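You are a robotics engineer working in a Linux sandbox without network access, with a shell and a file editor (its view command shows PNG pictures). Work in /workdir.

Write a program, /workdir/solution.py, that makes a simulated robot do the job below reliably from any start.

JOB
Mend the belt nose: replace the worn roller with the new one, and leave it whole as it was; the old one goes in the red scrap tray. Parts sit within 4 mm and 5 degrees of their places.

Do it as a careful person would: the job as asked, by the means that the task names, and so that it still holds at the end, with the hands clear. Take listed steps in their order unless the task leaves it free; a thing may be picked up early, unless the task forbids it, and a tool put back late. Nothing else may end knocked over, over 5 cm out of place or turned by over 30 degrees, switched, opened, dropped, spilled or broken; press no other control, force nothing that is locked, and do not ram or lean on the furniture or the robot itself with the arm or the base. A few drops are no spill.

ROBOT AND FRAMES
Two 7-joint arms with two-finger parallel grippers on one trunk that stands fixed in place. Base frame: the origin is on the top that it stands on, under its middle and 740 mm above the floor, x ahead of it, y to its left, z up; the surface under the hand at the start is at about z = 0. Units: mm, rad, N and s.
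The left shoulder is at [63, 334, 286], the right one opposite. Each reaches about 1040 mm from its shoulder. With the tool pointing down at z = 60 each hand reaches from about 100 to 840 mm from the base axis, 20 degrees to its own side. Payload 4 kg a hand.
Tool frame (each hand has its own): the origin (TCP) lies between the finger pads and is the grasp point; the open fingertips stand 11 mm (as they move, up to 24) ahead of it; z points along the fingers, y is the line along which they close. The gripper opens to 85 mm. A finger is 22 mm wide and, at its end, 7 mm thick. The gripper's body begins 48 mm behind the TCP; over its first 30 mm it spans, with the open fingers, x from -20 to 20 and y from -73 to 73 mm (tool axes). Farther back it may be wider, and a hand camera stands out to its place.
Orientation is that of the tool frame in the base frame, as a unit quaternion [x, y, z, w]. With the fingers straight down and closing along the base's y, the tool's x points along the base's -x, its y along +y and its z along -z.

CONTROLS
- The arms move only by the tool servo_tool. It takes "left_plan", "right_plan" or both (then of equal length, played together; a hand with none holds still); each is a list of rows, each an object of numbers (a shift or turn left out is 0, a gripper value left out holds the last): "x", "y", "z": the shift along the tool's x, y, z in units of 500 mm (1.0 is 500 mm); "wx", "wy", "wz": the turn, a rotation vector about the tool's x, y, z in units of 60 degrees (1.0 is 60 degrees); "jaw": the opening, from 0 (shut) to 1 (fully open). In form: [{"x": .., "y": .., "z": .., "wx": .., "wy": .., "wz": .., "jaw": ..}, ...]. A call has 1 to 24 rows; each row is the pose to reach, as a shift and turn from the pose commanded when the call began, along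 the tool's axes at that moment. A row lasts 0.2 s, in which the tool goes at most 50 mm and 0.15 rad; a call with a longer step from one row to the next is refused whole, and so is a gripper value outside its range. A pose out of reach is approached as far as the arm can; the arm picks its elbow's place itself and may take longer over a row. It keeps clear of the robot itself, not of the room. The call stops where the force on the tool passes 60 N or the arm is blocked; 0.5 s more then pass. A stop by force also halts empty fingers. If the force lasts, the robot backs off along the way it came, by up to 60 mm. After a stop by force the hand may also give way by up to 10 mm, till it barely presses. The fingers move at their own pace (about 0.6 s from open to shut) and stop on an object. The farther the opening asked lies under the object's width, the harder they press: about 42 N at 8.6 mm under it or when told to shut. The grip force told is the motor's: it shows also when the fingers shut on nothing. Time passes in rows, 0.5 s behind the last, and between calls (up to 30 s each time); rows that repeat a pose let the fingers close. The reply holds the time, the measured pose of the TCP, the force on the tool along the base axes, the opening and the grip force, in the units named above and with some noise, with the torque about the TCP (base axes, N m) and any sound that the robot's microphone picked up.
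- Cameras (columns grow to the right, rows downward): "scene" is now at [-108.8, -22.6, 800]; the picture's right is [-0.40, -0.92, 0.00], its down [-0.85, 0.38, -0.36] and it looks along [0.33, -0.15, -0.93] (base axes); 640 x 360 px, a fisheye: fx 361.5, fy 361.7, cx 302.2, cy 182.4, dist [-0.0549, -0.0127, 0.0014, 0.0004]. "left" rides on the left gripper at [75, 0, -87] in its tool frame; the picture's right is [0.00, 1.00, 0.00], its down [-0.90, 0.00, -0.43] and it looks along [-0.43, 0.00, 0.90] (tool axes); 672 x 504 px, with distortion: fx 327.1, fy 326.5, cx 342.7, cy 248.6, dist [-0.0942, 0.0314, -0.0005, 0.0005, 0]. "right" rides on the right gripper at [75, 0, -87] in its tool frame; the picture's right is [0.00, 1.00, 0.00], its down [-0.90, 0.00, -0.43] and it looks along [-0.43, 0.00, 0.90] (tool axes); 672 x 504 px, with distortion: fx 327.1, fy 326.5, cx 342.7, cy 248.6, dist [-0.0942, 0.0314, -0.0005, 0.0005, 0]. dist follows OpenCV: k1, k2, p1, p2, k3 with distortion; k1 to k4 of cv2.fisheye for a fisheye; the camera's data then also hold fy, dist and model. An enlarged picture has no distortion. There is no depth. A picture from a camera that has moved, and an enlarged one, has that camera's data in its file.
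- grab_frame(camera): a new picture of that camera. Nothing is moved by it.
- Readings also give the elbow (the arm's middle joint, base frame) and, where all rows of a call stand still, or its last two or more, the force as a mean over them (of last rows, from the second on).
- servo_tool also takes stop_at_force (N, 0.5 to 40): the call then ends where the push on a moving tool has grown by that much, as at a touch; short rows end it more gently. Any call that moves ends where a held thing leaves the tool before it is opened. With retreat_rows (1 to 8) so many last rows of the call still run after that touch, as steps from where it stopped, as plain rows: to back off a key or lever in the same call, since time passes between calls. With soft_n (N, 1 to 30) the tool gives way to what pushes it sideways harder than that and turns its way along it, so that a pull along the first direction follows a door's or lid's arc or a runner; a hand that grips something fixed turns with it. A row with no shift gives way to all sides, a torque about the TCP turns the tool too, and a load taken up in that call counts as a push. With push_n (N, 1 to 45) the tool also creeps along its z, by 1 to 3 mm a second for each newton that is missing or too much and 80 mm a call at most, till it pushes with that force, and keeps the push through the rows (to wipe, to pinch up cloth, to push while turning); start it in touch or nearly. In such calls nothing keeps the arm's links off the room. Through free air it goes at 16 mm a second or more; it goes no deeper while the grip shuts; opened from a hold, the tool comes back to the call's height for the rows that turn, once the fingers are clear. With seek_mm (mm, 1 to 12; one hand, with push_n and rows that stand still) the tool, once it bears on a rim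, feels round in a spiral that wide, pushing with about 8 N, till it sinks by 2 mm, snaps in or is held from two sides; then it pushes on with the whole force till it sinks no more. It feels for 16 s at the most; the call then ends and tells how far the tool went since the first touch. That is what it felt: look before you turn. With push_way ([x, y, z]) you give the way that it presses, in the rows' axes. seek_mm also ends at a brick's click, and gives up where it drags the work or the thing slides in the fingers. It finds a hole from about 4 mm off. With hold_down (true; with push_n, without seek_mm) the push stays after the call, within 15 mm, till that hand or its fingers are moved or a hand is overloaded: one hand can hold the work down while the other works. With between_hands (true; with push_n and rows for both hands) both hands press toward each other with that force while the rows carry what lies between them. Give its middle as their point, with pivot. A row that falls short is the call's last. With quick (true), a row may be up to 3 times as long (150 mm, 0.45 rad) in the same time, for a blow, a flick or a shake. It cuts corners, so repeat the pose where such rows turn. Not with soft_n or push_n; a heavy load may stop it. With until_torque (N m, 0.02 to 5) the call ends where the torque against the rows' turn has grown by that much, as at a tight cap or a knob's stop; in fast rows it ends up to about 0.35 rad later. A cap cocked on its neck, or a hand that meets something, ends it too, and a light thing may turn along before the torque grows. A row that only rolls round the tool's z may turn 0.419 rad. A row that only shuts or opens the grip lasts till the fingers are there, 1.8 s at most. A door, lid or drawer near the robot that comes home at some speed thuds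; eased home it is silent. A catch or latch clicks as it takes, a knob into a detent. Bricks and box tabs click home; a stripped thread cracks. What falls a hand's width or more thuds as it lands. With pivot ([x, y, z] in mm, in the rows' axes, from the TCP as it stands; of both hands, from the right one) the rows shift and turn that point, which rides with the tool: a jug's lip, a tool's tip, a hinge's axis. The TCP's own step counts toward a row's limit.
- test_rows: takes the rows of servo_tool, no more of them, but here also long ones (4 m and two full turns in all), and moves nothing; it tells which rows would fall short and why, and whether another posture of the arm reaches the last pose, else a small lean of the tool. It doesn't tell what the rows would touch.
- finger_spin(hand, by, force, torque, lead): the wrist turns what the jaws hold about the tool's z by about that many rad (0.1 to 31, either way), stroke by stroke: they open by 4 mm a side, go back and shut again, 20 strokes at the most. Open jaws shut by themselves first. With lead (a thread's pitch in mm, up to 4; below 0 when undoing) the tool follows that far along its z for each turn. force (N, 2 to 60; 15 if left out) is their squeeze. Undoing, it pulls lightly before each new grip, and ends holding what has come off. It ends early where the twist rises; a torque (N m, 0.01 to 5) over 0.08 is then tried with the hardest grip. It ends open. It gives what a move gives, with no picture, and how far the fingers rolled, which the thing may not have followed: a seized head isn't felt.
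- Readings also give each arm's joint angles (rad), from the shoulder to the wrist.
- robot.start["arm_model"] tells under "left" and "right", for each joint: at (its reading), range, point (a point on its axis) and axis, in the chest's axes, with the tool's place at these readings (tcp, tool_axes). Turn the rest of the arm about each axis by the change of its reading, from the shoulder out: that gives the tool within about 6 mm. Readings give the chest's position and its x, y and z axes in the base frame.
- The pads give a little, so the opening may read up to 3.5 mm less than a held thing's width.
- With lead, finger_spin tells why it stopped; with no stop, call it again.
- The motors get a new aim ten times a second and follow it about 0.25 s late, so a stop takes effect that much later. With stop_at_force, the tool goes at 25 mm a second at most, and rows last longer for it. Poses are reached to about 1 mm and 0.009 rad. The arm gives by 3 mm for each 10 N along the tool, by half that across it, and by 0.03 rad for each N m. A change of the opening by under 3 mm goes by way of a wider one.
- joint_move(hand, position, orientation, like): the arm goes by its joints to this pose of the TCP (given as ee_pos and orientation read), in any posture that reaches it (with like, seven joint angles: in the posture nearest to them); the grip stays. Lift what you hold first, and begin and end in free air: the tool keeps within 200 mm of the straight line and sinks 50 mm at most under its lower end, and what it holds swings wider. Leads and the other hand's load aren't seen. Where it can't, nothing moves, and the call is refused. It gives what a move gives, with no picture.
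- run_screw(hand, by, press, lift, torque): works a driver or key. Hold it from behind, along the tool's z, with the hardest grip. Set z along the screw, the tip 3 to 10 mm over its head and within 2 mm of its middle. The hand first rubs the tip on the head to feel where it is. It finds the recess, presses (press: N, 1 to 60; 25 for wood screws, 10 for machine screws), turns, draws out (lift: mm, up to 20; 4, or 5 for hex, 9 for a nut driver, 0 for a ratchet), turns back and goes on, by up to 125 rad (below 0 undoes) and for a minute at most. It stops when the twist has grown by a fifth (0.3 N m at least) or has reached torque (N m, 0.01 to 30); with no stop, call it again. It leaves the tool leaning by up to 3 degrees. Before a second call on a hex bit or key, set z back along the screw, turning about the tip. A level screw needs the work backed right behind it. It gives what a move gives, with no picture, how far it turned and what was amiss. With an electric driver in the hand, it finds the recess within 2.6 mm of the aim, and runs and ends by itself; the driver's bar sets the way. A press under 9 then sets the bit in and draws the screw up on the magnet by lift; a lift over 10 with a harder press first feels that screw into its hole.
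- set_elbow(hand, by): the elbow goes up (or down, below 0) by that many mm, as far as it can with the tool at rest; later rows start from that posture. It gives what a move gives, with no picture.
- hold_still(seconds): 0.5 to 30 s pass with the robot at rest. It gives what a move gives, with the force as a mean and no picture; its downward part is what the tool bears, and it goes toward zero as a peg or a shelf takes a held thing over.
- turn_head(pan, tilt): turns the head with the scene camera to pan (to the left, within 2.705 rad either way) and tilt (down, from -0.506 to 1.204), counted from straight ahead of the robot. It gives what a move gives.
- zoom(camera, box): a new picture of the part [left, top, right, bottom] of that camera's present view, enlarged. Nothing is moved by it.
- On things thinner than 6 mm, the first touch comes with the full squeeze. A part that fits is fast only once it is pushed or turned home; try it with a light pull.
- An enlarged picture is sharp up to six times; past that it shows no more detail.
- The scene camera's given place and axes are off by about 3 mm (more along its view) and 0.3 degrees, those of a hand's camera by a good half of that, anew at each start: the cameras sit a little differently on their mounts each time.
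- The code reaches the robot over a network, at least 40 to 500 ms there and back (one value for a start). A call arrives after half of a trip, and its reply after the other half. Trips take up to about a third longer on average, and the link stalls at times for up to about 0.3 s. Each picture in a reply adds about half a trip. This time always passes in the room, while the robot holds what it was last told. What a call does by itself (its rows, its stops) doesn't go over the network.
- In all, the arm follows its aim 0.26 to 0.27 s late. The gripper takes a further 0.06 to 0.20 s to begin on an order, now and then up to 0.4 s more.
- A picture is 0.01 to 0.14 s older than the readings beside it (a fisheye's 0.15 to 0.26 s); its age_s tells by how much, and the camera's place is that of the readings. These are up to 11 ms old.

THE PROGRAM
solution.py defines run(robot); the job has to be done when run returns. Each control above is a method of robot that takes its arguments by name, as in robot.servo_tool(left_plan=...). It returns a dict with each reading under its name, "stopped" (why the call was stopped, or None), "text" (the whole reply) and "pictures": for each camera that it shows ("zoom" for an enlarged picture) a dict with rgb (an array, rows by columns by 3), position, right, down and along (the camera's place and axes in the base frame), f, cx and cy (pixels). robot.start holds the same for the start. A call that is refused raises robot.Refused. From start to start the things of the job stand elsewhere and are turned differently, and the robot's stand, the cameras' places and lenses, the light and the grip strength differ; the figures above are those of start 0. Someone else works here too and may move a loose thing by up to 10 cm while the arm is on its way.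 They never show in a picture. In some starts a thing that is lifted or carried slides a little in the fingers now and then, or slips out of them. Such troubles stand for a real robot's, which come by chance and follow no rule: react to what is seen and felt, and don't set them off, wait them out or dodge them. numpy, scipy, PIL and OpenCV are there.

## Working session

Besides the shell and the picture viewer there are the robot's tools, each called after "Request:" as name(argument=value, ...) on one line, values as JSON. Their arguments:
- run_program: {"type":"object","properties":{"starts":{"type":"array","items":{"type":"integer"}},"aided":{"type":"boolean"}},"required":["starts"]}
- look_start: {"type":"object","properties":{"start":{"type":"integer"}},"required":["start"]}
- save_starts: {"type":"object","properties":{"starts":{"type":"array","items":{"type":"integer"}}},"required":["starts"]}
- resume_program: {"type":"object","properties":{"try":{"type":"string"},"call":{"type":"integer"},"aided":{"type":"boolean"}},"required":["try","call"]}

Start 0 reads:
time: 0.0
left_ee_pos: [539.6, -63.5, 297.7]
left_orientation: [0.0, 1.0, 0.0, 0.0]
left_force: [-0.4, -0.6, 0.1]
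left_wrist_torque: [0.04, -0.03, 0.0]
left_gripper_width: 85.2
left_grip_force: 0.0
left_joint angles: [0.688, 0.82, 0.009, 0.639, -0.007, 1.681, 2.459]
left_elbow: [300.2, 139.1, 573.3]
right_ee_pos: [395.2, -483.0, 323.1]
right_orientation: [0.0, 1.0, 0.0, 0.0]
right_force: [0.7, -0.7, 0.2]
right_wrist_torque: [-0.01, -0.02, 0.0]
right_gripper_width: 85.5
right_grip_force: 0.1
right_joint angles: [0.283, 0.176, 0.86, 1.667, -0.138, 1.36, -2.541]
right_elbow: [137.1, -313.9, 698.5]
chest position: [-0.0, -0.1, 285.9]
chest axes: [[1.0, 0.0002, 0.0], [-0.0002, 1.0, 0.0], [0.0, 0.0, 1.0]]
head pan, tilt: [-0.415, 1.201]
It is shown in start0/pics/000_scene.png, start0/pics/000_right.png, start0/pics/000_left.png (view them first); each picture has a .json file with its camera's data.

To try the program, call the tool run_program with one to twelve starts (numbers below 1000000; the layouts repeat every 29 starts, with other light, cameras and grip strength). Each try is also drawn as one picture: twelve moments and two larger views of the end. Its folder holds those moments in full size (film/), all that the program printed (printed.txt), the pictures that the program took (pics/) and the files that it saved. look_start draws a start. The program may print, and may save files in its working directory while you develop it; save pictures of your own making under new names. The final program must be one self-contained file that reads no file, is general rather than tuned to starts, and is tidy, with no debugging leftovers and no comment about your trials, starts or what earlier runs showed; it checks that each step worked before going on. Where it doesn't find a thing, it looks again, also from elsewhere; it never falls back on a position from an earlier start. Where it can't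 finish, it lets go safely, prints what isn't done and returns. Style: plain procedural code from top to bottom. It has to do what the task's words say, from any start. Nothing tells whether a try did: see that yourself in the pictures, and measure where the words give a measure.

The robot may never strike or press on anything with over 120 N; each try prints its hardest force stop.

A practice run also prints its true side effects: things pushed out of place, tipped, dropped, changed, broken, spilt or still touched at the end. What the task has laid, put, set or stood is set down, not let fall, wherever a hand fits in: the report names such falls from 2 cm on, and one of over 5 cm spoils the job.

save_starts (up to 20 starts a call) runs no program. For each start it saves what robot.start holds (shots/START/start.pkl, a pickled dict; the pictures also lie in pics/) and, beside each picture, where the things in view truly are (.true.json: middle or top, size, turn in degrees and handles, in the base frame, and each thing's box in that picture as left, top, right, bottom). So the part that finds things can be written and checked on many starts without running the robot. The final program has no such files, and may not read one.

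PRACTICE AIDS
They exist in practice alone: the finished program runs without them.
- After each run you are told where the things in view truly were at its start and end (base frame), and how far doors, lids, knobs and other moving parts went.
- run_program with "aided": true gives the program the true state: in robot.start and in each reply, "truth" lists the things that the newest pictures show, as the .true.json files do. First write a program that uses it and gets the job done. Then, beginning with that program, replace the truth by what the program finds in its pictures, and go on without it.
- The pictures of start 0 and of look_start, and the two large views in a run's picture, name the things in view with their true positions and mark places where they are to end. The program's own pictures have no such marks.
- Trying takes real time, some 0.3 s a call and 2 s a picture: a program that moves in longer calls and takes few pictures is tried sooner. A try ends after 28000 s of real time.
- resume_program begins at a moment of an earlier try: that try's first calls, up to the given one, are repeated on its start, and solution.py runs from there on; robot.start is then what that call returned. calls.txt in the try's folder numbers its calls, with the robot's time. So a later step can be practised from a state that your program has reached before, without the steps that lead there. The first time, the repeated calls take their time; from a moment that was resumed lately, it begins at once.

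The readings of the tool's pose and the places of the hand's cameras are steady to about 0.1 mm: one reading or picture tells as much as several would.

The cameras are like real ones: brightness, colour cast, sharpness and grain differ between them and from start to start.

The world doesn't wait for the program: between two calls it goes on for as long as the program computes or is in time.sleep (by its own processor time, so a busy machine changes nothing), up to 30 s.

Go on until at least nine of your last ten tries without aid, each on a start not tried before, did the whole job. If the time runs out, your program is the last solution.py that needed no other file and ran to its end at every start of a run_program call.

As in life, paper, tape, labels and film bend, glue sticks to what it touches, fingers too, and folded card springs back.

```bash
cd /workdir; ls -laR . | head -50; cat start0/pics/*.json; nproc; free -g
```

```text
.:
total 16
drwxr-xr-x  4 agent agent 4096 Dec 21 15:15 .
drwxr-xr-x 22 root  root  4096 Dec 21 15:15 ..
drwxr-xr-x  2 agent agent 4096 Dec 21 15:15 pics
drwxr-xr-x  3 agent agent 4096 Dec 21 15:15 start0

./pics:
total 8
drwxr-xr-x 2 agent agent 4096 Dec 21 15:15 .
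drwxr-xr-x 4 agent agent 4096 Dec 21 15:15 ..

./start0:
total 12
drwxr-xr-x 3 agent agent 4096 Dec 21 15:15 .
drwxr-xr-x 4 agent agent 4096 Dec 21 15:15 ..
drwxr-xr-x 2 agent agent 4096 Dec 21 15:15 pics

./start0/pics:
total 1068
drwxr-xr-x 2 agent agent   4096 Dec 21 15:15 .
drwxr-xr-x 3 agent agent   4096 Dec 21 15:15 ..
-rw-r--r-- 1 agent agent    270 Jan  1  1970 000_left.json
-rw-r--r-- 1 agent agent 381302 Jan  1  1970 000_left.png
-rw-r--r-- 1 agent agent    269 Jan  1  1970 000_right.json
-rw-r--r-- 1 agent agent 391591 Jan  1  1970 000_right.png
-rw-r--r-- 1 agent agent    272 Jan  1  1970 000_scene.json
-rw-r--r-- 1 agent agent 293807 Jan  1  1970 000_scene.png
{"position": [464.2, -63.0, 385.5], "right": [0.0018, 1.0, 0.0003], "down": [0.902, -0.0016, 0.4317], "along": [0.4317, -0.0005, -0.902], "f": 327.1, "cx": 342.7, "cy": 248.6, "fy": 326.5, "dist": [-0.0942, 0.0314, -0.0005, 0.0005, 0], "model": "radial", "age_s": 0.041}{"position": [320.4, -482.6, 409.0], "right": [0.0008, 1.0, 0.0006], "down": [0.9023, -0.0009, 0.431], "along": [0.431, 0.0003, -0.9023], "f": 327.1, "cx": 342.7, "cy": 248.6, "fy": 326.5, "dist": [-0.0942, 0.0314, -0.0005, 0.0005, 0], "model": "radial", "age_s": 0.03}{"position": [-108.8, -22.6, 800.0], "right": [-0.4035, -0.915, 0.0], "down": [-0.8528, 0.3761, -0.3624], "along": [0.3315, -0.1462, -0.932], "f": 361.5, "cx": 302.2, "cy": 182.4, "fy": 361.7, "dist": [-0.0549, -0.0127, 0.0014, 0.0004], "model": "fisheye", "age_s": 0.207}2
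               total        used        free      shared  buff/cache   available
Mem:               3           0           3           0           0           3
Swap:              0           0           0
```

View /workdir/start0/pics/000_scene.png

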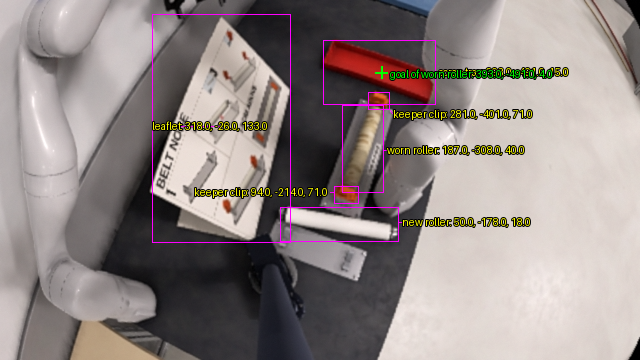

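View /workdir/start0/pics/000_right.png

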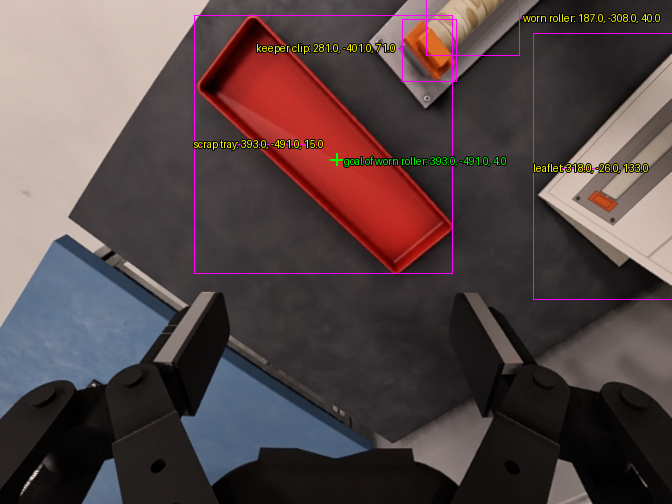

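View /workdir/start0/pics/000_left.png

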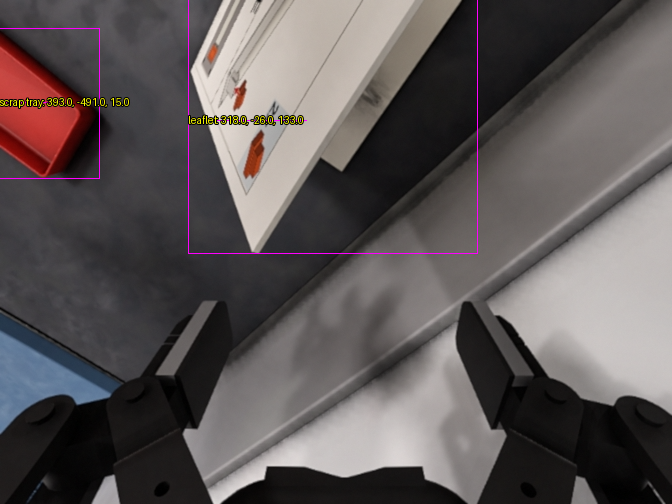

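```bash
cd /workdir; cat > solution.py <<'EOF'
import numpy as np
from PIL import Image
def run(robot):
    print({k:(v if k not in ('pictures',) else list(v)) for k,v in robot.start.items()})
    for i,box in enumerate([[140,10,300,250],[190,10,300,130],[150,110,280,250],[310,80,410,220],[260,190,410,290],[325,175,370,215],[355,85,400,125]]):
        r=robot.zoom(camera='scene',box=box)
        print(r['text'])
        print({k:v for k,v in r['pictures']['zoom'].items() if k!='rgb'}, r['pictures']['zoom']['rgb'].shape)
EOF
```

```text
(no output)
```

Request:
run_program(starts=[0], aided=true)

```text
start 0: the program ran to its end; ended at 4 s after 7 calls; force stops 0; side effects: none; picture: runs/001_start0/film.png
truly, at the start (base frame, mm): new roller middle [50.0, -178.0, 18.0], turned -124.0 degrees; keeper clip middle [94.0, -214.0, 71.0], turned -45.0 degrees; keeper clip middle [281.0, -401.0, 71.0], turned -45.0 degrees; worn roller middle [187.0, -308.0, 40.0], turned -45.0 degrees; red scrap tray top [393.0, -491.0, 4.0], turned -45.0 degrees; leaflet middle [318.0, -26.0, 133.0], turned -34.0 degrees; scrap tray middle [393.0, -491.0, 15.0], turned -45.0 degrees
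truly, at the end (base frame, mm): new roller middle [50.0, -178.0, 18.0], turned -124.0 degrees; keeper clip middle [94.0, -214.0, 71.0], turned -45.0 degrees; keeper clip middle [281.0, -401.0, 71.0], turned -45.0 degrees; worn roller middle [187.0, -308.0, 40.0], turned -45.0 degrees; red scrap tray top [393.0, -491.0, 4.0], turned -45.0 degrees; leaflet middle [318.0, -26.0, 133.0], turned -34.0 degrees; scrap tray middle [393.0, -491.0, 15.0], turned -45.0 degrees
 [309.6, -425.0, 369.0], [395.2, -483.3, 346.9], [395.3, -483.1, 179.4]], 'axis': [[0.0, 0.0, 1.0], [-0.279, 0.9603, 0.0], [-0.1691, -0.0491, -0.9844], [0.5353, 0.8341, -0.1336], [-0.8075, 0.5517, 0.2088], [0.5641, 0.8257, 0.0], [-0.0001, 0.0001, 1.0]], 'slides': [False, False, False, False, False, False, False], 'tcp': [395.3, -483.1, 37.4], 'tool_axes': [[-1.0, -0.0003, -0.0001], [-0.0003, 1.0, -0.0001], [0.0001, -0.0001, -1.0]]}}}
2.25 times; it has an f, cx and cy of its own
{'position': array([-108.8,  -22.6,  800. ]), 'right': array([-0.4037, -0.9149,  0.    ]), 'down': array([-0.8527,  0.3763, -0.3624]), 'along': array([ 0.3315, -0.1463, -0.932 ]), 'f': 813.5, 'cx': 544.6, 'cy': 471.9, 'age_s': 0.202} (640, 640, 3)
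4.39 times; it has an f, cx and cy of its own
{'position': array([-108.8,  -22.6,  800. ]), 'right': array([-0.4037, -0.9149,  0.    ]), 'down': array([-0.8527,  0.3763, -0.3624]), 'along': array([ 0.3315, -0.1463, -0.932 ]), 'f': 1586.4, 'cx': 608.6, 'cy': 871.6, 'age_s': 0.197} (640, 640, 3)
4.18 times; it has an f, cx and cy of its own
{'position': array([-108.8,  -22.6,  800. ]), 'right': array([-0.4037, -0.9149,  0.    ]), 'down': array([-0.8527,  0.3763, -0.3624]), 'along': array([ 0.3315, -0.1463, -0.932 ]), 'f': 1511.1, 'cx': 714.8, 'cy': 331.3, 'age_s': 0.192} (640, 640, 3)
4.30 times; it has an f, cx and cy of its own
{'position': array([-108.8,  -22.6,  800. ]), 'right': array([-0.4037, -0.9149,  0.    ]), 'down': array([-0.8527,  0.3763, -0.3624]), 'along': array([ 0.3315, -0.1463, -0.932 ]), 'f': 1555.4, 'cx': 54.4, 'cy': 471.7, 'age_s': 0.188} (640, 640, 3)
4.00 times; it has an f, cx and cy of its own
{'position': array([-108.8,  -22.6,  800. ]), 'right': array([-0.4037, -0.9149,  0.    ]), 'down': array([-0.8527,  0.3763, -0.3624]), 'along': array([ 0.3315, -0.1463, -0.932 ]), 'f': 1447.0, 'cx': 175.7, 'cy': 72.9, 'age_s': 0.183} (640, 640, 3)
6.60 times; it has an f, cx and cy of its own
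{'position': array([-108.8,  -22.6,  800. ]), 'right': array([-0.4037, -0.9149,  0.    ]), 'down': array([-0.8527,  0.3763, -0.3624]), 'along': array([ 0.3315, -0.1463, -0.932 ]), 'f': 2387.5, 'cx': 16.9, 'cy': 235.0, 'age_s': 0.202} (640, 640, 3)
6.60 times; it has an f, cx and cy of its own
{'position': array([-108.8,  -22.6,  800. ]), 'right': array([-0.4037, -0.9149,  0.    ]), 'down': array([-0.8527,  0.3763, -0.3624]), 'along': array([ 0.3315, -0.1463, -0.932 ]), 'f': 2387.5, 'cx': -200.7, 'cy': 854.2, 'age_s': 0.197} (640, 640, 3)
```

Request:
save_starts(starts=[0,1,2,3,4,5,6,7,8,9,10,11,12,13,14])

```text
shots/0: start.pkl, pics/000_scene.true.json, pics/000_right.true.json, pics/000_left.true.json
shots/1: start.pkl, pics/000_scene.true.json, pics/000_right.true.json, pics/000_left.true.json
shots/2: start.pkl, pics/000_scene.true.json, pics/000_right.true.json, pics/000_left.true.json
shots/3: start.pkl, pics/000_scene.true.json, pics/000_right.true.json, pics/000_left.true.json
shots/4: start.pkl, pics/000_scene.true.json, pics/000_right.true.json, pics/000_left.true.json
shots/5: start.pkl, pics/000_scene.true.json, pics/000_right.true.json, pics/000_left.true.json
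shots/6: start.pkl, pics/000_scene.true.json, pics/000_right.true.json, pics/000_left.true.json
shots/7: start.pkl, pics/000_scene.true.json, pics/000_right.true.json, pics/000_left.true.json
shots/8: start.pkl, pics/000_scene.true.json, pics/000_right.true.json, pics/000_left.true.json
shots/9: start.pkl, pics/000_scene.true.json, pics/000_right.true.json, pics/000_left.true.json
shots/10: start.pkl, pics/000_scene.true.json, pics/000_right.true.json, pics/000_left.true.json
shots/11: start.pkl, pics/000_scene.true.json, pics/000_right.true.json, pics/000_left.true.json
shots/12: start.pkl, pics/000_scene.true.json, pics/000_right.true.json, pics/000_left.true.json
shots/13: start.pkl, pics/000_scene.true.json, pics/000_right.true.json, pics/000_left.true.json
shots/14: start.pkl, pics/000_scene.true.json, pics/000_right.true.json, pics/000_left.true.json
```

```bash
cd /workdir; ls -R runs/001_start0 shots/1; head -c 5000 runs/001_start0/printed.txt; cat shots/0/pics/000_scene.true.json
```

```text
runs/001_start0:
calls.txt
film
film.png
pics
printed.txt
solution.py

runs/001_start0/film:
00_0s.png
01_0s.png
02_0s.png
03_0s.png
04_0s.png
05_0s.png
06_4s.png
07_4s.png
08_4s.png
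09_4s.png
10_4s.png
11_4s.png

runs/001_start0/pics:
000_left.json
000_left.png
000_right.json
000_right.png
000_scene.json
000_scene.png
001_zoom.json
001_zoom.png
002_zoom.json
002_zoom.png
003_zoom.json
003_zoom.png
004_zoom.json
004_zoom.png
005_zoom.json
005_zoom.png
006_zoom.json
006_zoom.png
007_zoom.json
007_zoom.png

shots/1:
pics
start.pkl

shots/1/pics:
000_left.json
000_left.png
000_left.true.json
000_right.json
000_right.png
000_right.true.json
000_scene.json
000_scene.png
000_scene.true.json
{'stopped': None, 'text': 'time: 0.0\nleft_ee_pos: [539.6, -63.5, 297.7]\nleft_orientation: [0.0, 1.0, 0.0, 0.0]\nleft_force: [-0.4, -0.6, 0.1]\nleft_wrist_torque: [0.04, -0.03, 0.0]\nleft_gripper_width: 85.2\nleft_grip_force: 0.0\nleft_joint angles: [0.688, 0.82, 0.009, 0.639, -0.007, 1.681, 2.459]\nleft_elbow: [300.2, 139.1, 573.3]\nright_ee_pos: [395.2, -483.0, 323.1]\nright_orientation: [0.0, 1.0, 0.0, 0.0]\nright_force: [0.7, -0.7, 0.2]\nright_wrist_torque: [-0.01, -0.02, 0.0]\nright_gripper_width: 85.5\nright_grip_force: 0.1\nright_joint angles: [0.283, 0.176, 0.86, 1.667, -0.138, 1.36, -2.541]\nright_elbow: [137.1, -313.9, 698.5]\nchest position: [-0.0, -0.1, 285.9]\nchest axes: [[1.0, 0.0002, 0.0], [-0.0002, 1.0, 0.0], [0.0, 0.0, 1.0]]\nhead pan, tilt: [-0.415, 1.201]', 'time': 0.0, 'left_ee_pos': [539.6, -63.5, 297.7], 'left_orientation': [0.0, 1.0, 0.0, 0.0], 'left_force': [-0.4, -0.6, 0.1], 'left_wrist_torque': [0.04, -0.03, 0.0], 'left_gripper_width': 85.2, 'left_grip_force': 0.0, 'left_joint angles': [0.688, 0.82, 0.009, 0.639, -0.007, 1.681, 2.459], 'left_elbow': [300.2, 139.1, 573.3], 'right_ee_pos': [395.2, -483.0, 323.1], 'right_orientation': [0.0, 1.0, 0.0, 0.0], 'right_force': [0.7, -0.7, 0.2], 'right_wrist_torque': [-0.01, -0.02, 0.0], 'right_gripper_width':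 85.5, 'right_grip_force': 0.1, 'right_joint angles': [0.283, 0.176, 0.86, 1.667, -0.138, 1.36, -2.541], 'right_elbow': [137.1, -313.9, 698.5], 'chest position': [-0.0, -0.1, 285.9], 'chest axes': [[1.0, 0.0002, 0.0], [-0.0002, 1.0, 0.0], [0.0, 0.0, 1.0]], 'head pan, tilt': [-0.415, 1.201], 'truth': [{'name': 'new roller', 'centre': [50.0, -178.0, 18.0], 'size': [268.0, 36.0, 36.0], 'yaw': -124.0, 'tilt': 0, 'foot_top_z': [0.0, 36.0]}, {'name': 'keeper clip', 'centre': [94.0, -214.0, 71.0], 'size': [21.0, 49.0, 34.0], 'yaw': -45.0, 'tilt': 0, 'foot_top_z': [54.0, 88.0]}, {'name': 'keeper clip', 'centre': [281.0, -401.0, 71.0], 'size': [21.0, 49.0, 34.0], 'yaw': -45.0, 'tilt': 0, 'foot_top_z': [54.0, 88.0]}, {'name': 'worn roller', 'centre': [187.0, -308.0, 40.0], 'size': [268.0, 36.0, 36.0], 'yaw': -45.0, 'tilt': 0, 'foot_top_z': [22.0, 58.0]}, {'name': 'red scrap tray', 'top': [393.0, -491.0, 4.0], 'size': [90.0, 320.0], 'yaw': -45.0}, {'name': 'leaflet', 'centre': [318.0, -26.0, 133.0], 'size': [420.0, 193.0, 265.0], 'yaw': -34.0, 'tilt': 0, 'foot_top_z': [0.0, 265.0]}, {'name': 'scrap tray', 'centre': [393.0, -491.0, 15.0], 'size': [100.0, 330.0, 30.0], 'yaw': -45.0, 'tilt': 0, 'foot_top_z': [0.0, 30.0]}], 'pictures': ['scene', 'right', 'left'], 'arm_model': {'left': {'at': [0.68836, 0.82065, 0.00908, 0.63949, -0.00628, 1.6811, 2.45969], 'range': [[-3.05433, 3.05433], [-2.19911, 2.19911], [-3.05433, 3.05433], [0.03491, 2.53073], [-3.05433, 3.05433], [-2.04204, 2.04204], [-3.05433, 3.05433]], 'point': [[60.0, 330.0, -128.3], [63.4, 334.2, 0.0], [186.3, 241.3, 143.5], [301.2, 138.6, 286.9], [457.9, 2.9, 309.8], [539.4, -63.6, 321.5], [539.4, -63.8, 154.1]], 'axis': [[0.0, 0.0, -1.0], [0.6352, 0.7723, 0.0], [0.565, -0.4647, 0.6818], [0.6304, 0.7763, 0.0067], [0.7711, -0.6271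, 0.1105], [0.6309, 0.7758, 0.0004], [0.0006, 0.0001, -1.0]], 'slides': [False, False, False, False, False, False, False], 'tcp': [539.5, -63.7, 12.0], 'tool_axes': [[-1.0, 0.0009, -0.0006], [0.0009, 1.0, 0.0001], [0.0006, 0.0001, -1.0]]}, 'right': {'at': [0.28274, 0.17698, 0.86115, 1.66714, -0.13701, 1.36031, -2.5419], 'range': [[-3.05433, 3.05433], [-2.19911, 2.19911], [-3.05433, 3.05433], [0.03491, 2.53073], [-3.05433, 3.05433], [-2.04204, 2.04204], [-3.05433, 3.05433]], 'point': [[60.0, -330.0, -128.3], [61.5, -335.2, 0.0], [98.9, -330.9, 207.1], [137.8, -315.3, 413.4], [309.6, -425.0, 369.0], [395.2, -483.3, 346.9], [395.3, -483.1, 179.4]], 'axis': [[0.0, 0.0, 1.0], [-0.279, 0.9603, 0.0], [-0.1691, -0.0491, -0.9844], [0.5353, 0.8341, -0.1336], [-0.8075, 0.5517, 0.2088], [0.5641, 0.8257, 0.0], [-0.0001, 0.0001, 1.0]], 'slides': [False, False, False, False, False, False, False], 'tcp': [395.3, -483.1, 37.4], 'tool_axes': [[-1.0, -0.0003, -0.0001], [-0.0003, 1.0, -0.0001], [0.0001, -0.0001, -1.0]]}}}
2.25 times; it has an f, cx and cy of its own
{'position': array([-108.8,  -22.6,  800. ]), 'right': array([-0.4037, -0.9149,  0.    ]), 'down': array([-0.8527,  0.3763, -0.3624]), 'along': array([ 0.3315, -0.1463, -0.932 ]), 'f': 813.5, 'cx': 544.6, 'cy': 471.9, 'age_s': 0.202} (640, 640, 3)
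4.39 times; it has an f, cx and cy of its own
{'position': array([-108.8,  -22.6,  800. ]), 'right': array([-0.4037, -0.9149,  0.    ]), 'down': array([-0.8527,  0.3763, -0.3624]), 'along': array([ 0.3315, -0.1463, -0.932 ]), 'f': 1586.4, 'cx': 608.6, 'cy': 871.6, 'age_s': 0.197} (640, 640, 3)
4.18 times; it has an f, cx and cy of its own
{'position': array([-108.8,  -22.6,  800. ]), 'right': array([-0.4037, -0.9149,  0.    ]), 'down': array([-0.8527,  0.3763, -0.3624]), 'along': array([ 0.3315, -0.1463, -0.932 ]), 'f': 1511.1, 'cx': 714.8, 'cy': 331.3, 'age_s': 0.192} (640, 640{"time_s": 0.0, "things": [{"name": "new roller", "centre": [50.0, -178.0, 18.0], "size": [268.0, 36.0, 36.0], "yaw": -124.0, "tilt": 0, "foot_top_z": [0.0, 36.0], "box": [280, 207, 398, 241]}, {"name": "keeper clip", "centre": [94.0, -214.0, 71.0], "size": [21.0, 49.0, 34.0], "yaw": -45.0, "tilt": 0, "foot_top_z": [54.0, 88.0], "box": [334, 186, 358, 203]}, {"name": "keeper clip", "centre": [281.0, -401.0, 71.0], "size": [21.0, 49.0, 34.0], "yaw": -45.0, "tilt": 0, "foot_top_z": [54.0, 88.0], "box": [368, 92, 389, 109]}, {"name": "worn roller", "centre": [187.0, -308.0, 40.0], "size": [268.0, 36.0, 36.0], "yaw": -45.0, "tilt": 0, "foot_top_z": [22.0, 58.0], "box": [342, 105, 383, 192]}, {"name": "red scrap tray", "top": [393.0, -491.0, 4.0], "size": [90.0, 320.0], "yaw": -45.0}, {"name": "leaflet", "centre": [318.0, -26.0, 133.0], "size": [420.0, 193.0, 265.0], "yaw": -34.0, "tilt": 0, "foot_top_z": [0.0, 265.0], "box": [152, 14, 290, 242]}, {"name": "scrap tray", "centre": [393.0, -491.0, 15.0], "size": [100.0, 330.0, 30.0], "yaw": -45.0, "tilt": 0, "foot_top_z": [0.0, 30.0], "box": [323, 40, 435, 104]}]}
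```

View /workdir/runs/001_start0/pics/001_zoom.png

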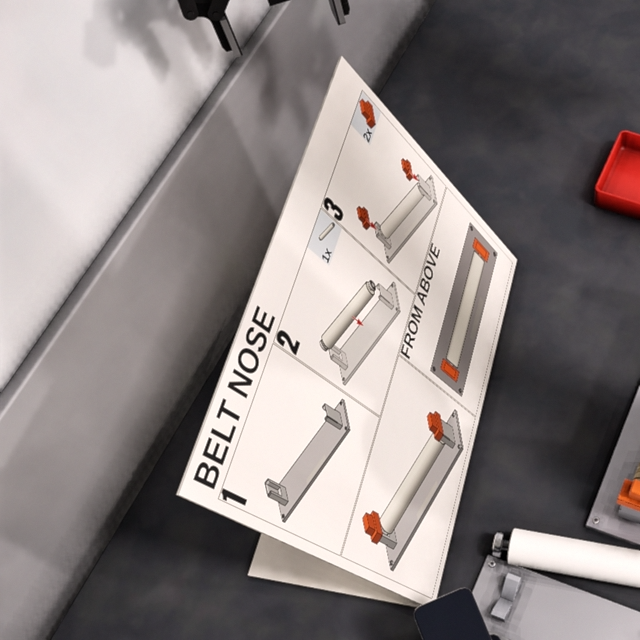

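View /workdir/runs/001_start0/pics/004_zoom.png

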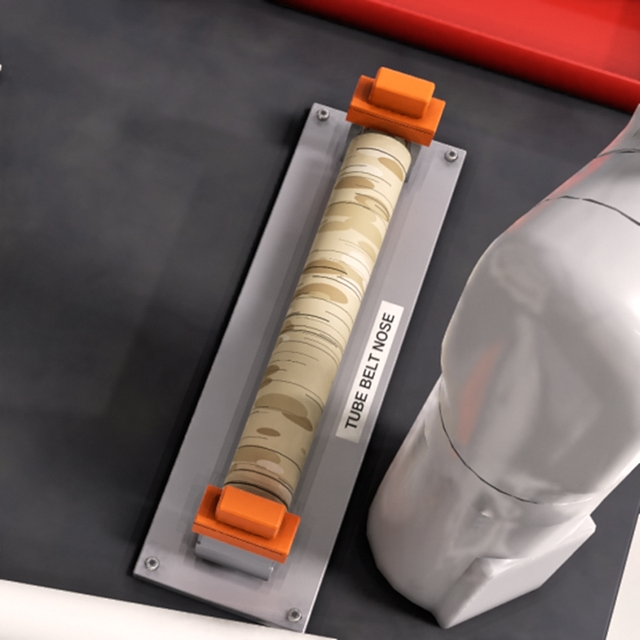

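View /workdir/runs/001_start0/film.png

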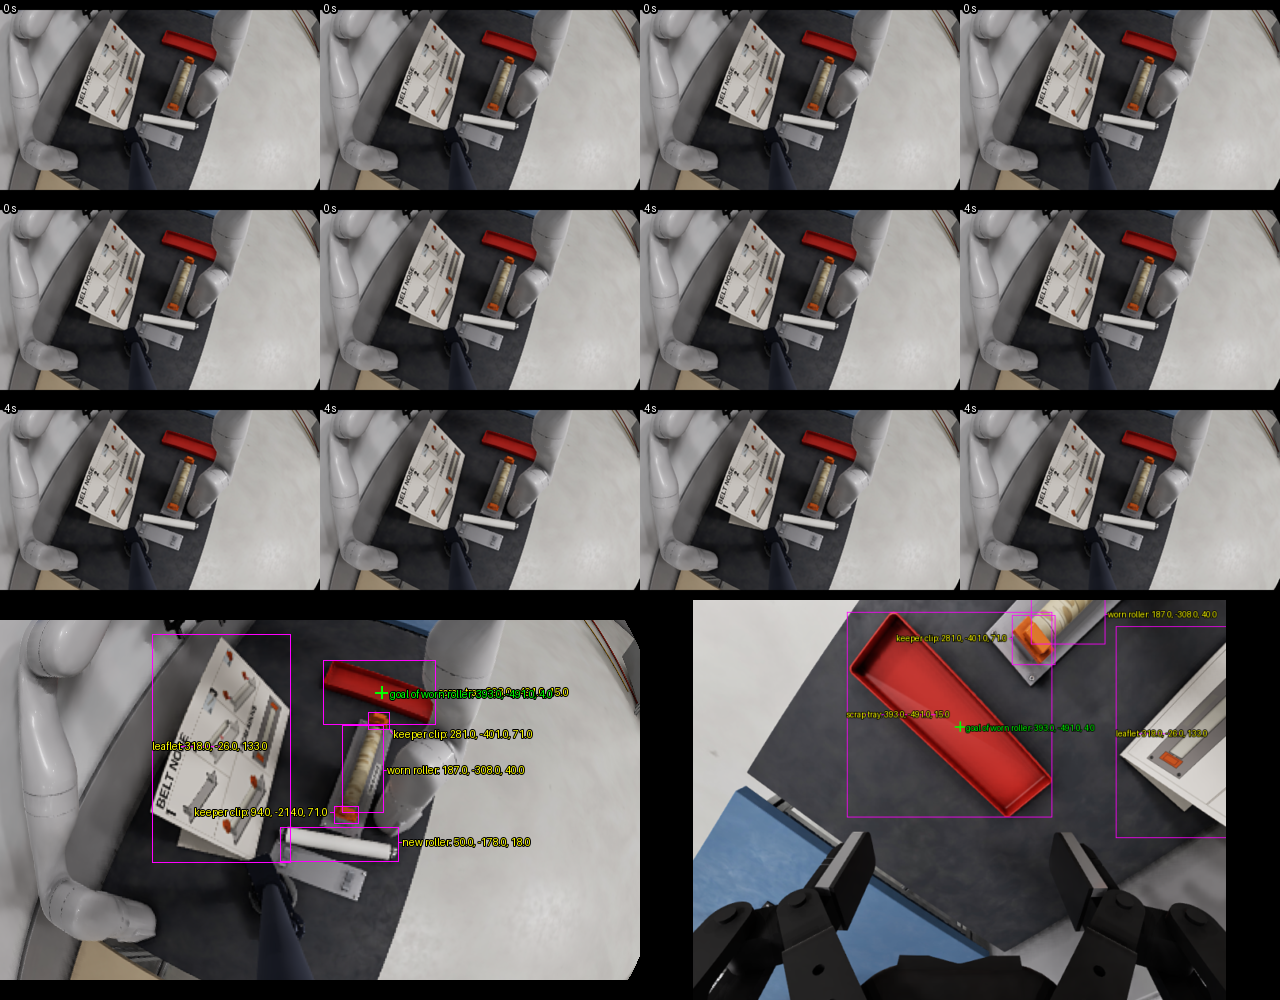

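```bash
cd /workdir; cat > mont.py <<'EOF'
import sys
from PIL import Image, ImageDraw
def mont(files,out,cols=3,w=640,labels=None):
    ims=[Image.open(f).convert('RGB') if isinstance(f,str) else f for f in files]
    ims=[i.resize((w,int(i.height*w/i.width)),Image.LANCZOS) for i in ims]
    h=max(i.height for i in ims)
    rows=(len(ims)+cols-1)//cols
    M=Image.new('RGB',(w*cols,h*rows))
    for k,i in enumerate(ims):
        d=ImageDraw.Draw(i); d.text((3,3),labels[k] if labels else (files[k] if isinstance(files[k],str) else str(k)),fill=(0,255,0))
        M.paste(i,((k%cols)*w,(k//cols)*h))
    M.save(out)
if __name__=='__main__':
    mont(sys.argv[4:],sys.argv[1],int(sys.argv[2]),int(sys.argv[3]))
EOF
python3 mont.py /tmp/m.png 3 640 $(for i in 1 2 3 4 5 6 7 8 9 10 11 12; do echo shots/$i/pics/000_scene.png; done)
python3 - <<'EOF'
import json,pickle
for s in range(15):
    st=pickle.load(open(f'shots/{s}/start.pkl','rb'))
    print(s, st['left_ee_pos'],st['left_orientation'],st['right_ee_pos'],st['right_orientation'],st['head pan, tilt'],st['chest position'], st['pictures']['scene']['position'])
    seen=set()
    for c in ['scene','left','right']:
        for t in json.load(open(f'shots/{s}/pics/000_{c}.true.json'))['things']:
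            k=(t['name'],tuple(t.get('centre',t.get('top'))))
            if k in seen: continue
            seen.add(k); print('    ',c,t['name'],t.get('centre',t.get('top')),t['size'],t['yaw'])
EOF
```

```text
0 [539.6, -63.5, 297.7] [0.0, 1.0, 0.0, 0.0] [395.2, -483.0, 323.1] [0.0, 1.0, 0.0, 0.0] [-0.415, 1.201] [-0.0, -0.1, 285.9] [-108.8  -22.6  800. ]
     scene new roller [50.0, -178.0, 18.0] [268.0, 36.0, 36.0] -124.0
     scene keeper clip [94.0, -214.0, 71.0] [21.0, 49.0, 34.0] -45.0
     scene keeper clip [281.0, -401.0, 71.0] [21.0, 49.0, 34.0] -45.0
     scene worn roller [187.0, -308.0, 40.0] [268.0, 36.0, 36.0] -45.0
     scene red scrap tray [393.0, -491.0, 4.0] [90.0, 320.0] -45.0
     scene leaflet [318.0, -26.0, 133.0] [420.0, 193.0, 265.0] -34.0
     scene scrap tray [393.0, -491.0, 15.0] [100.0, 330.0, 30.0] -45.0
1 [454.0, -73.4, 372.8] [0.0, 1.0, 0.0, 0.0] [496.1, -536.9, 317.7] [0.0, 1.0, -0.001, 0.001] [-0.028, 1.201] [-0.1, 0.1, 285.9] [-104.1   -1.5  800. ]
     scene new roller [189.0, -156.0, 18.0] [268.0, 36.0, 36.0] 155.0
     scene keeper clip [94.0, -214.0, 71.0] [21.0, 49.0, 34.0] -45.0
     scene keeper clip [281.0, -401.0, 71.0] [21.0, 49.0, 34.0] -45.0
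     scene worn roller [187.0, -308.0, 40.0] [268.0, 36.0, 36.0] -45.0
     scene red scrap tray [392.0, -491.0, 4.0] [90.0, 320.0] -45.0
     scene leaflet [380.0, -68.0, 133.0] [420.0, 193.0, 265.0] -45.0
     scene scrap tray [392.0, -491.0, 15.0] [100.0, 330.0, 30.0] -45.0
2 [454.5, -70.0, 365.8] [0.0, 1.0, -0.001, 0.001] [418.5, -467.1, 309.3] [0.0, 1.0, 0.0, 0.001] [-1.152, 1.201] [0.1, 0.1, 285.7] [-137.2  -51.2  800. ]
     scene new roller [40.0, -202.0, 18.0] [268.0, 36.0, 36.0] -127.0
     scene keeper clip [94.0, -214.0, 71.0] [21.0, 49.0, 34.0] -45.0
     scene keeper clip [281.0, -401.0, 71.0] [21.0, 49.0, 34.0] -45.0
     scene worn roller [187.0, -308.0, 40.0] [268.0, 36.0, 36.0] -45.0
     scene red scrap tray [393.0, -491.0, 4.0] [90.0, 320.0] -45.0
     scene scrap tray [393.0, -491.0, 15.0] [100.0, 330.0, 30.0] -45.0
     scene leaflet [357.0, -126.0, 133.0] [420.0, 193.0, 265.0] -46.0
3 [459.7, -13.7, 373.2] [0.0, 1.0, 0.0, 0.0] [379.5, -432.9, 311.4] [-0.001, 1.0, 0.0, 0.001] [-1.206, 1.119] [-0.1, -0.0, 286.0] [-137.9  -57.7  804.7]
     scene new roller [9.0, -188.0, 18.0] [268.0, 36.0, 36.0] 43.0
     scene keeper clip [94.0, -214.0, 71.0] [21.0, 49.0, 34.0] -45.0
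     scene keeper clip [281.0, -401.0, 71.0] [21.0, 49.0, 34.0] -45.0
     scene worn roller [187.0, -308.0, 40.0] [268.0, 36.0, 36.0] -45.0
     scene red scrap tray [393.0, -491.0, 4.0] [90.0, 320.0] -45.0
     scene scrap tray [393.0, -491.0, 15.0] [100.0, 330.0, 30.0] -45.0
     scene leaflet [286.0, -38.0, 133.0] [420.0, 193.0, 265.0] -44.0
4 [459.7, -7.2, 372.8] [0.0, 1.0, -0.001, 0.0] [384.9, -495.1, 351.6] [0.0, 1.0, 0.0, 0.0] [-0.428, 1.201] [0.1, -0.1, 285.8] [-109.1  -23.1  800. ]
     scene new roller [18.0, -110.0, 30.0] [268.0, 36.0, 36.0] 45.0
     scene keeper clip [94.0, -214.0, 71.0] [21.0, 49.0, 34.0] -45.0
     scene keeper clip [281.0, -401.0, 71.0] [21.0, 49.0, 34.0] -45.0
     scene worn roller [187.0, -308.0, 40.0] [268.0, 36.0, 36.0] -45.0
     scene red scrap tray [393.0, -491.0, 4.0] [90.0, 320.0] -45.0
     scene leaflet [428.0, -66.0, 133.0] [420.0, 193.0, 265.0] -50.0
     scene scrap tray [393.0, -491.0, 15.0] [100.0, 330.0, 30.0] -45.0
5 [458.8, -30.1, 369.6] [0.0, 1.0, 0.0, 0.0] [396.5, -585.3, 328.9] [0.0, 1.0, 0.0, 0.0] [-1.25, 1.201] [-0.1, 0.0, 285.8] [-142.4  -53.   799.9]
     scene new roller [37.0, -91.0, 30.0] [268.0, 36.0, 36.0] -135.0
     scene keeper clip [94.0, -214.0, 71.0] [21.0, 49.0, 34.0] -45.0
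     scene keeper clip [281.0, -401.0, 71.0] [21.0, 49.0, 34.0] -45.0
     scene worn roller [187.0, -308.0, 40.0] [268.0, 36.0, 36.0] -45.0
     scene red scrap tray [392.0, -491.0, 4.0] [90.0, 320.0] -45.0
     scene leaflet [459.0, -106.0, 133.0] [420.0, 193.0, 265.0] -40.0
     scene scrap tray [392.0, -491.0, 15.0] [100.0, 330.0, 30.0] -45.0
6 [459.5, -14.0, 368.6] [0.0, 1.0, 0.0, 0.0] [411.8, -446.0, 352.8] [0.0, 1.0, 0.0, 0.0] [-0.225, 1.171] [-0.1, -0.0, 285.7] [-103.4  -13.   801.5]
     scene new roller [66.0, -167.0, 18.0] [268.0, 36.0, 36.0] -146.0
     scene keeper clip [94.0, -214.0, 71.0] [21.0, 49.0, 34.0] -45.0
     scene keeper clip [281.0, -401.0, 71.0] [21.0, 49.0, 34.0] -45.0
     scene worn roller [187.0, -308.0, 40.0] [268.0, 36.0, 36.0] -45.0
     scene red scrap tray [393.0, -491.0, 4.0] [90.0, 320.0] -45.0
     scene leaflet [428.0, -96.0, 133.0] [420.0, 193.0, 265.0] -41.0
     scene scrap tray [393.0, -491.0, 15.0] [100.0, 330.0, 30.0] -45.0
7 [540.8, -55.2, 289.2] [0.0, 1.0, 0.0, 0.0] [428.0, -458.3, 335.3] [0.0, 1.0, 0.0, 0.0] [-1.093, 1.072] [-0.1, 0.0, 285.7] [-130.2  -57.7  807.7]
     scene new roller [18.0, -110.0, 30.0] [268.0, 36.0, 36.0] 45.0
     scene keeper clip [94.0, -214.0, 71.0] [21.0, 49.0, 34.0] -45.0
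     scene keeper clip [281.0, -401.0, 71.0] [21.0, 49.0, 34.0] -45.0
     scene worn roller [187.0, -308.0, 40.0] [268.0, 36.0, 36.0] -45.0
     scene red scrap tray [392.0, -491.0, 4.0] [90.0, 320.0] -45.0
     scene leaflet [435.0, -70.0, 133.0] [420.0, 193.0, 265.0] -39.0
     scene scrap tray [392.0, -491.0, 15.0] [100.0, 330.0, 30.0] -45.0
8 [459.6, -17.5, 373.0] [0.0, 1.0, -0.001, 0.001] [452.3, -507.9, 317.0] [0.0, 1.0, 0.0, 0.001] [-1.011, 1.197] [0.1, 0.0, 285.9] [-130.2  -47.5  800.1]
     scene new roller [18.0, -110.0, 30.0] [268.0, 36.0, 36.0] 45.0
     scene keeper clip [94.0, -214.0, 71.0] [21.0, 49.0, 34.0] -45.0
     scene keeper clip [281.0, -401.0, 71.0] [21.0, 49.0, 34.0] -45.0
     scene worn roller [187.0, -308.0, 40.0] [268.0, 36.0, 36.0] -45.0
     scene red scrap tray [393.0, -491.0, 4.0] [90.0, 320.0] -45.0
     scene leaflet [367.0, -42.0, 133.0] [420.0, 193.0, 265.0] -37.0
     scene scrap tray [393.0, -491.0, 15.0] [100.0, 330.0, 30.0] -45.0
9 [456.2, -57.9, 362.9] [0.0, 1.0, -0.001, 0.001] [435.7, -451.2, 325.4] [0.0, 1.0, 0.0, 0.001] [-0.827, 0.749] [-0.1, -0.0, 285.8] [-103.8  -61.1  831.9]
     scene new roller [33.0, -209.0, 18.0] [268.0, 36.0, 36.0] -131.0
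     scene keeper clip [94.0, -214.0, 71.0] [21.0, 49.0, 34.0] -45.0
     scene keeper clip [281.0, -401.0, 71.0] [21.0, 49.0, 34.0] -45.0
     scene worn roller [187.0, -308.0, 40.0] [268.0, 36.0, 36.0] -45.0
     scene red scrap tray [393.0, -491.0, 4.0] [90.0, 320.0] -45.0
     scene leaflet [470.0, -107.0, 133.0] [420.0, 193.0, 265.0] -43.0
     scene scrap tray [393.0, -491.0, 15.0] [100.0, 330.0, 30.0] -45.0
10 [455.2, -64.1, 372.7] [0.0, 1.0, 0.0, 0.0] [379.0, -499.3, 365.3] [0.0, 1.0, 0.0, 0.0] [-0.534, 1.035] [0.1, -0.1, 285.9] [-101.9  -34.4  810.2]
     scene new roller [18.0, -110.0, 30.0] [268.0, 36.0, 36.0] 45.0
     scene keeper clip [94.0, -214.0, 71.0] [21.0, 49.0, 34.0] -45.0
     scene keeper clip [281.0, -401.0, 71.0] [21.0, 49.0, 34.0] -45.0
     scene worn roller [187.0, -308.0, 40.0] [268.0, 36.0, 36.0] -45.0
     scene red scrap tray [393.0, -491.0, 4.0] [90.0, 320.0] -45.0
     scene leaflet [357.0, -55.0, 133.0] [420.0, 193.0, 265.0] -38.0
     scene scrap tray [393.0, -491.0, 15.0] [100.0, 330.0, 30.0] -45.0
11 [380.6, 498.2, 334.0] [0.0, 1.0, 0.0, 0.0] [374.9, 31.7, 365.8] [0.0, 1.0, 0.001, 0.0] [0.323, 1.115] [0.2, 0.0, 285.9] [-101.2   19.6  805. ]
     scene new roller [385.0, 477.0, 30.0] [268.0, 36.0, 36.0] -45.0
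     scene keeper clip [281.0, 401.0, 71.0] [21.0, 49.0, 34.0] -135.0
     scene keeper clip [94.0, 214.0, 71.0] [21.0, 49.0, 34.0] -135.0
     scene worn roller [187.0, 308.0, 40.0] [268.0, 36.0, 36.0] -135.0
     scene red scrap tray [253.0, 225.0, 4.0] [90.0, 320.0] 133.0
     scene leaflet [492.0, 141.0, 133.0] [420.0, 193.0, 265.0] -123.0
     scene scrap tray [253.0, 225.0, 15.0] [100.0, 330.0, 30.0] 133.0
12 [541.3, -47.5, 301.9] [0.0, 1.0, 0.0, 0.0] [427.6, -574.2, 350.6] [0.0, 1.0, 0.0, 0.0] [-0.157, 1.201] [0.0, -0.0, 285.8] [-104.7   -8.8  799.9]
     scene new roller [18.0, -110.0, 30.0] [268.0, 36.0, 36.0] 45.0
     scene keeper clip [94.0, -214.0, 71.0] [21.0, 49.0, 34.0] -45.0
     scene keeper clip [281.0, -401.0, 71.0] [21.0, 49.0, 34.0] -45.0
     scene worn roller [187.0, -308.0, 40.0] [268.0, 36.0, 36.0] -45.0
     scene red scrap tray [393.0, -491.0, 4.0] [90.0, 320.0] -45.0
     scene leaflet [488.0, -109.0, 133.0] [420.0, 193.0, 265.0] -42.0
     scene scrap tray [393.0, -491.0, 15.0] [100.0, 330.0, 30.0] -45.0
13 [456.8, -52.9, 372.8] [0.0, 1.0, 0.0, 0.0] [417.7, -631.5, 299.2] [0.0, 1.0, 0.0, 0.0] [-0.255, 1.201] [0.1, 0.0, 285.8] [-105.9  -14.1  800. ]
     scene new roller [18.0, -110.0, 30.0] [268.0, 36.0, 36.0] 45.0
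     scene keeper clip [94.0, -214.0, 71.0] [21.0, 49.0, 34.0] -45.0
     scene keeper clip [281.0, -401.0, 71.0] [21.0, 49.0, 34.0] -45.0
     scene worn roller [187.0, -308.0, 40.0] [268.0, 36.0, 36.0] -45.0
     scene red scrap tray [393.0, -491.0, 4.0] [90.0, 320.0] -45.0
     scene leaflet [477.0, -112.0, 133.0] [420.0, 193.0, 265.0] -39.0
     scene scrap tray [393.0, -491.0, 15.0] [100.0, 330.0, 30.0] -45.0
14 [455.7, -60.1, 372.8] [0.0, 1.0, 0.0, 0.0] [392.9, -484.8, 293.9] [0.0, 1.0, 0.0, 0.0] [-0.579, 0.969] [-0.1, 0.1, 285.7] [-100.   -39.2  814.8]
     scene new roller [18.0, -110.0, 30.0] [268.0, 36.0, 36.0] 45.0
     scene keeper clip [94.0, -214.0, 71.0] [21.0, 49.0, 34.0] -45.0
     scene keeper clip [281.0, -401.0, 71.0] [21.0, 49.0, 34.0] -45.0
     scene worn roller [187.0, -308.0, 40.0] [268.0, 36.0, 36.0] -45.0
     scene red scrap tray [393.0, -491.0, 4.0] [90.0, 320.0] -45.0
     scene scrap tray [393.0, -491.0, 15.0] [100.0, 330.0, 30.0] -45.0
     scene leaflet [388.0, -52.0, 133.0] [420.0, 193.0, 265.0] -35.0
```

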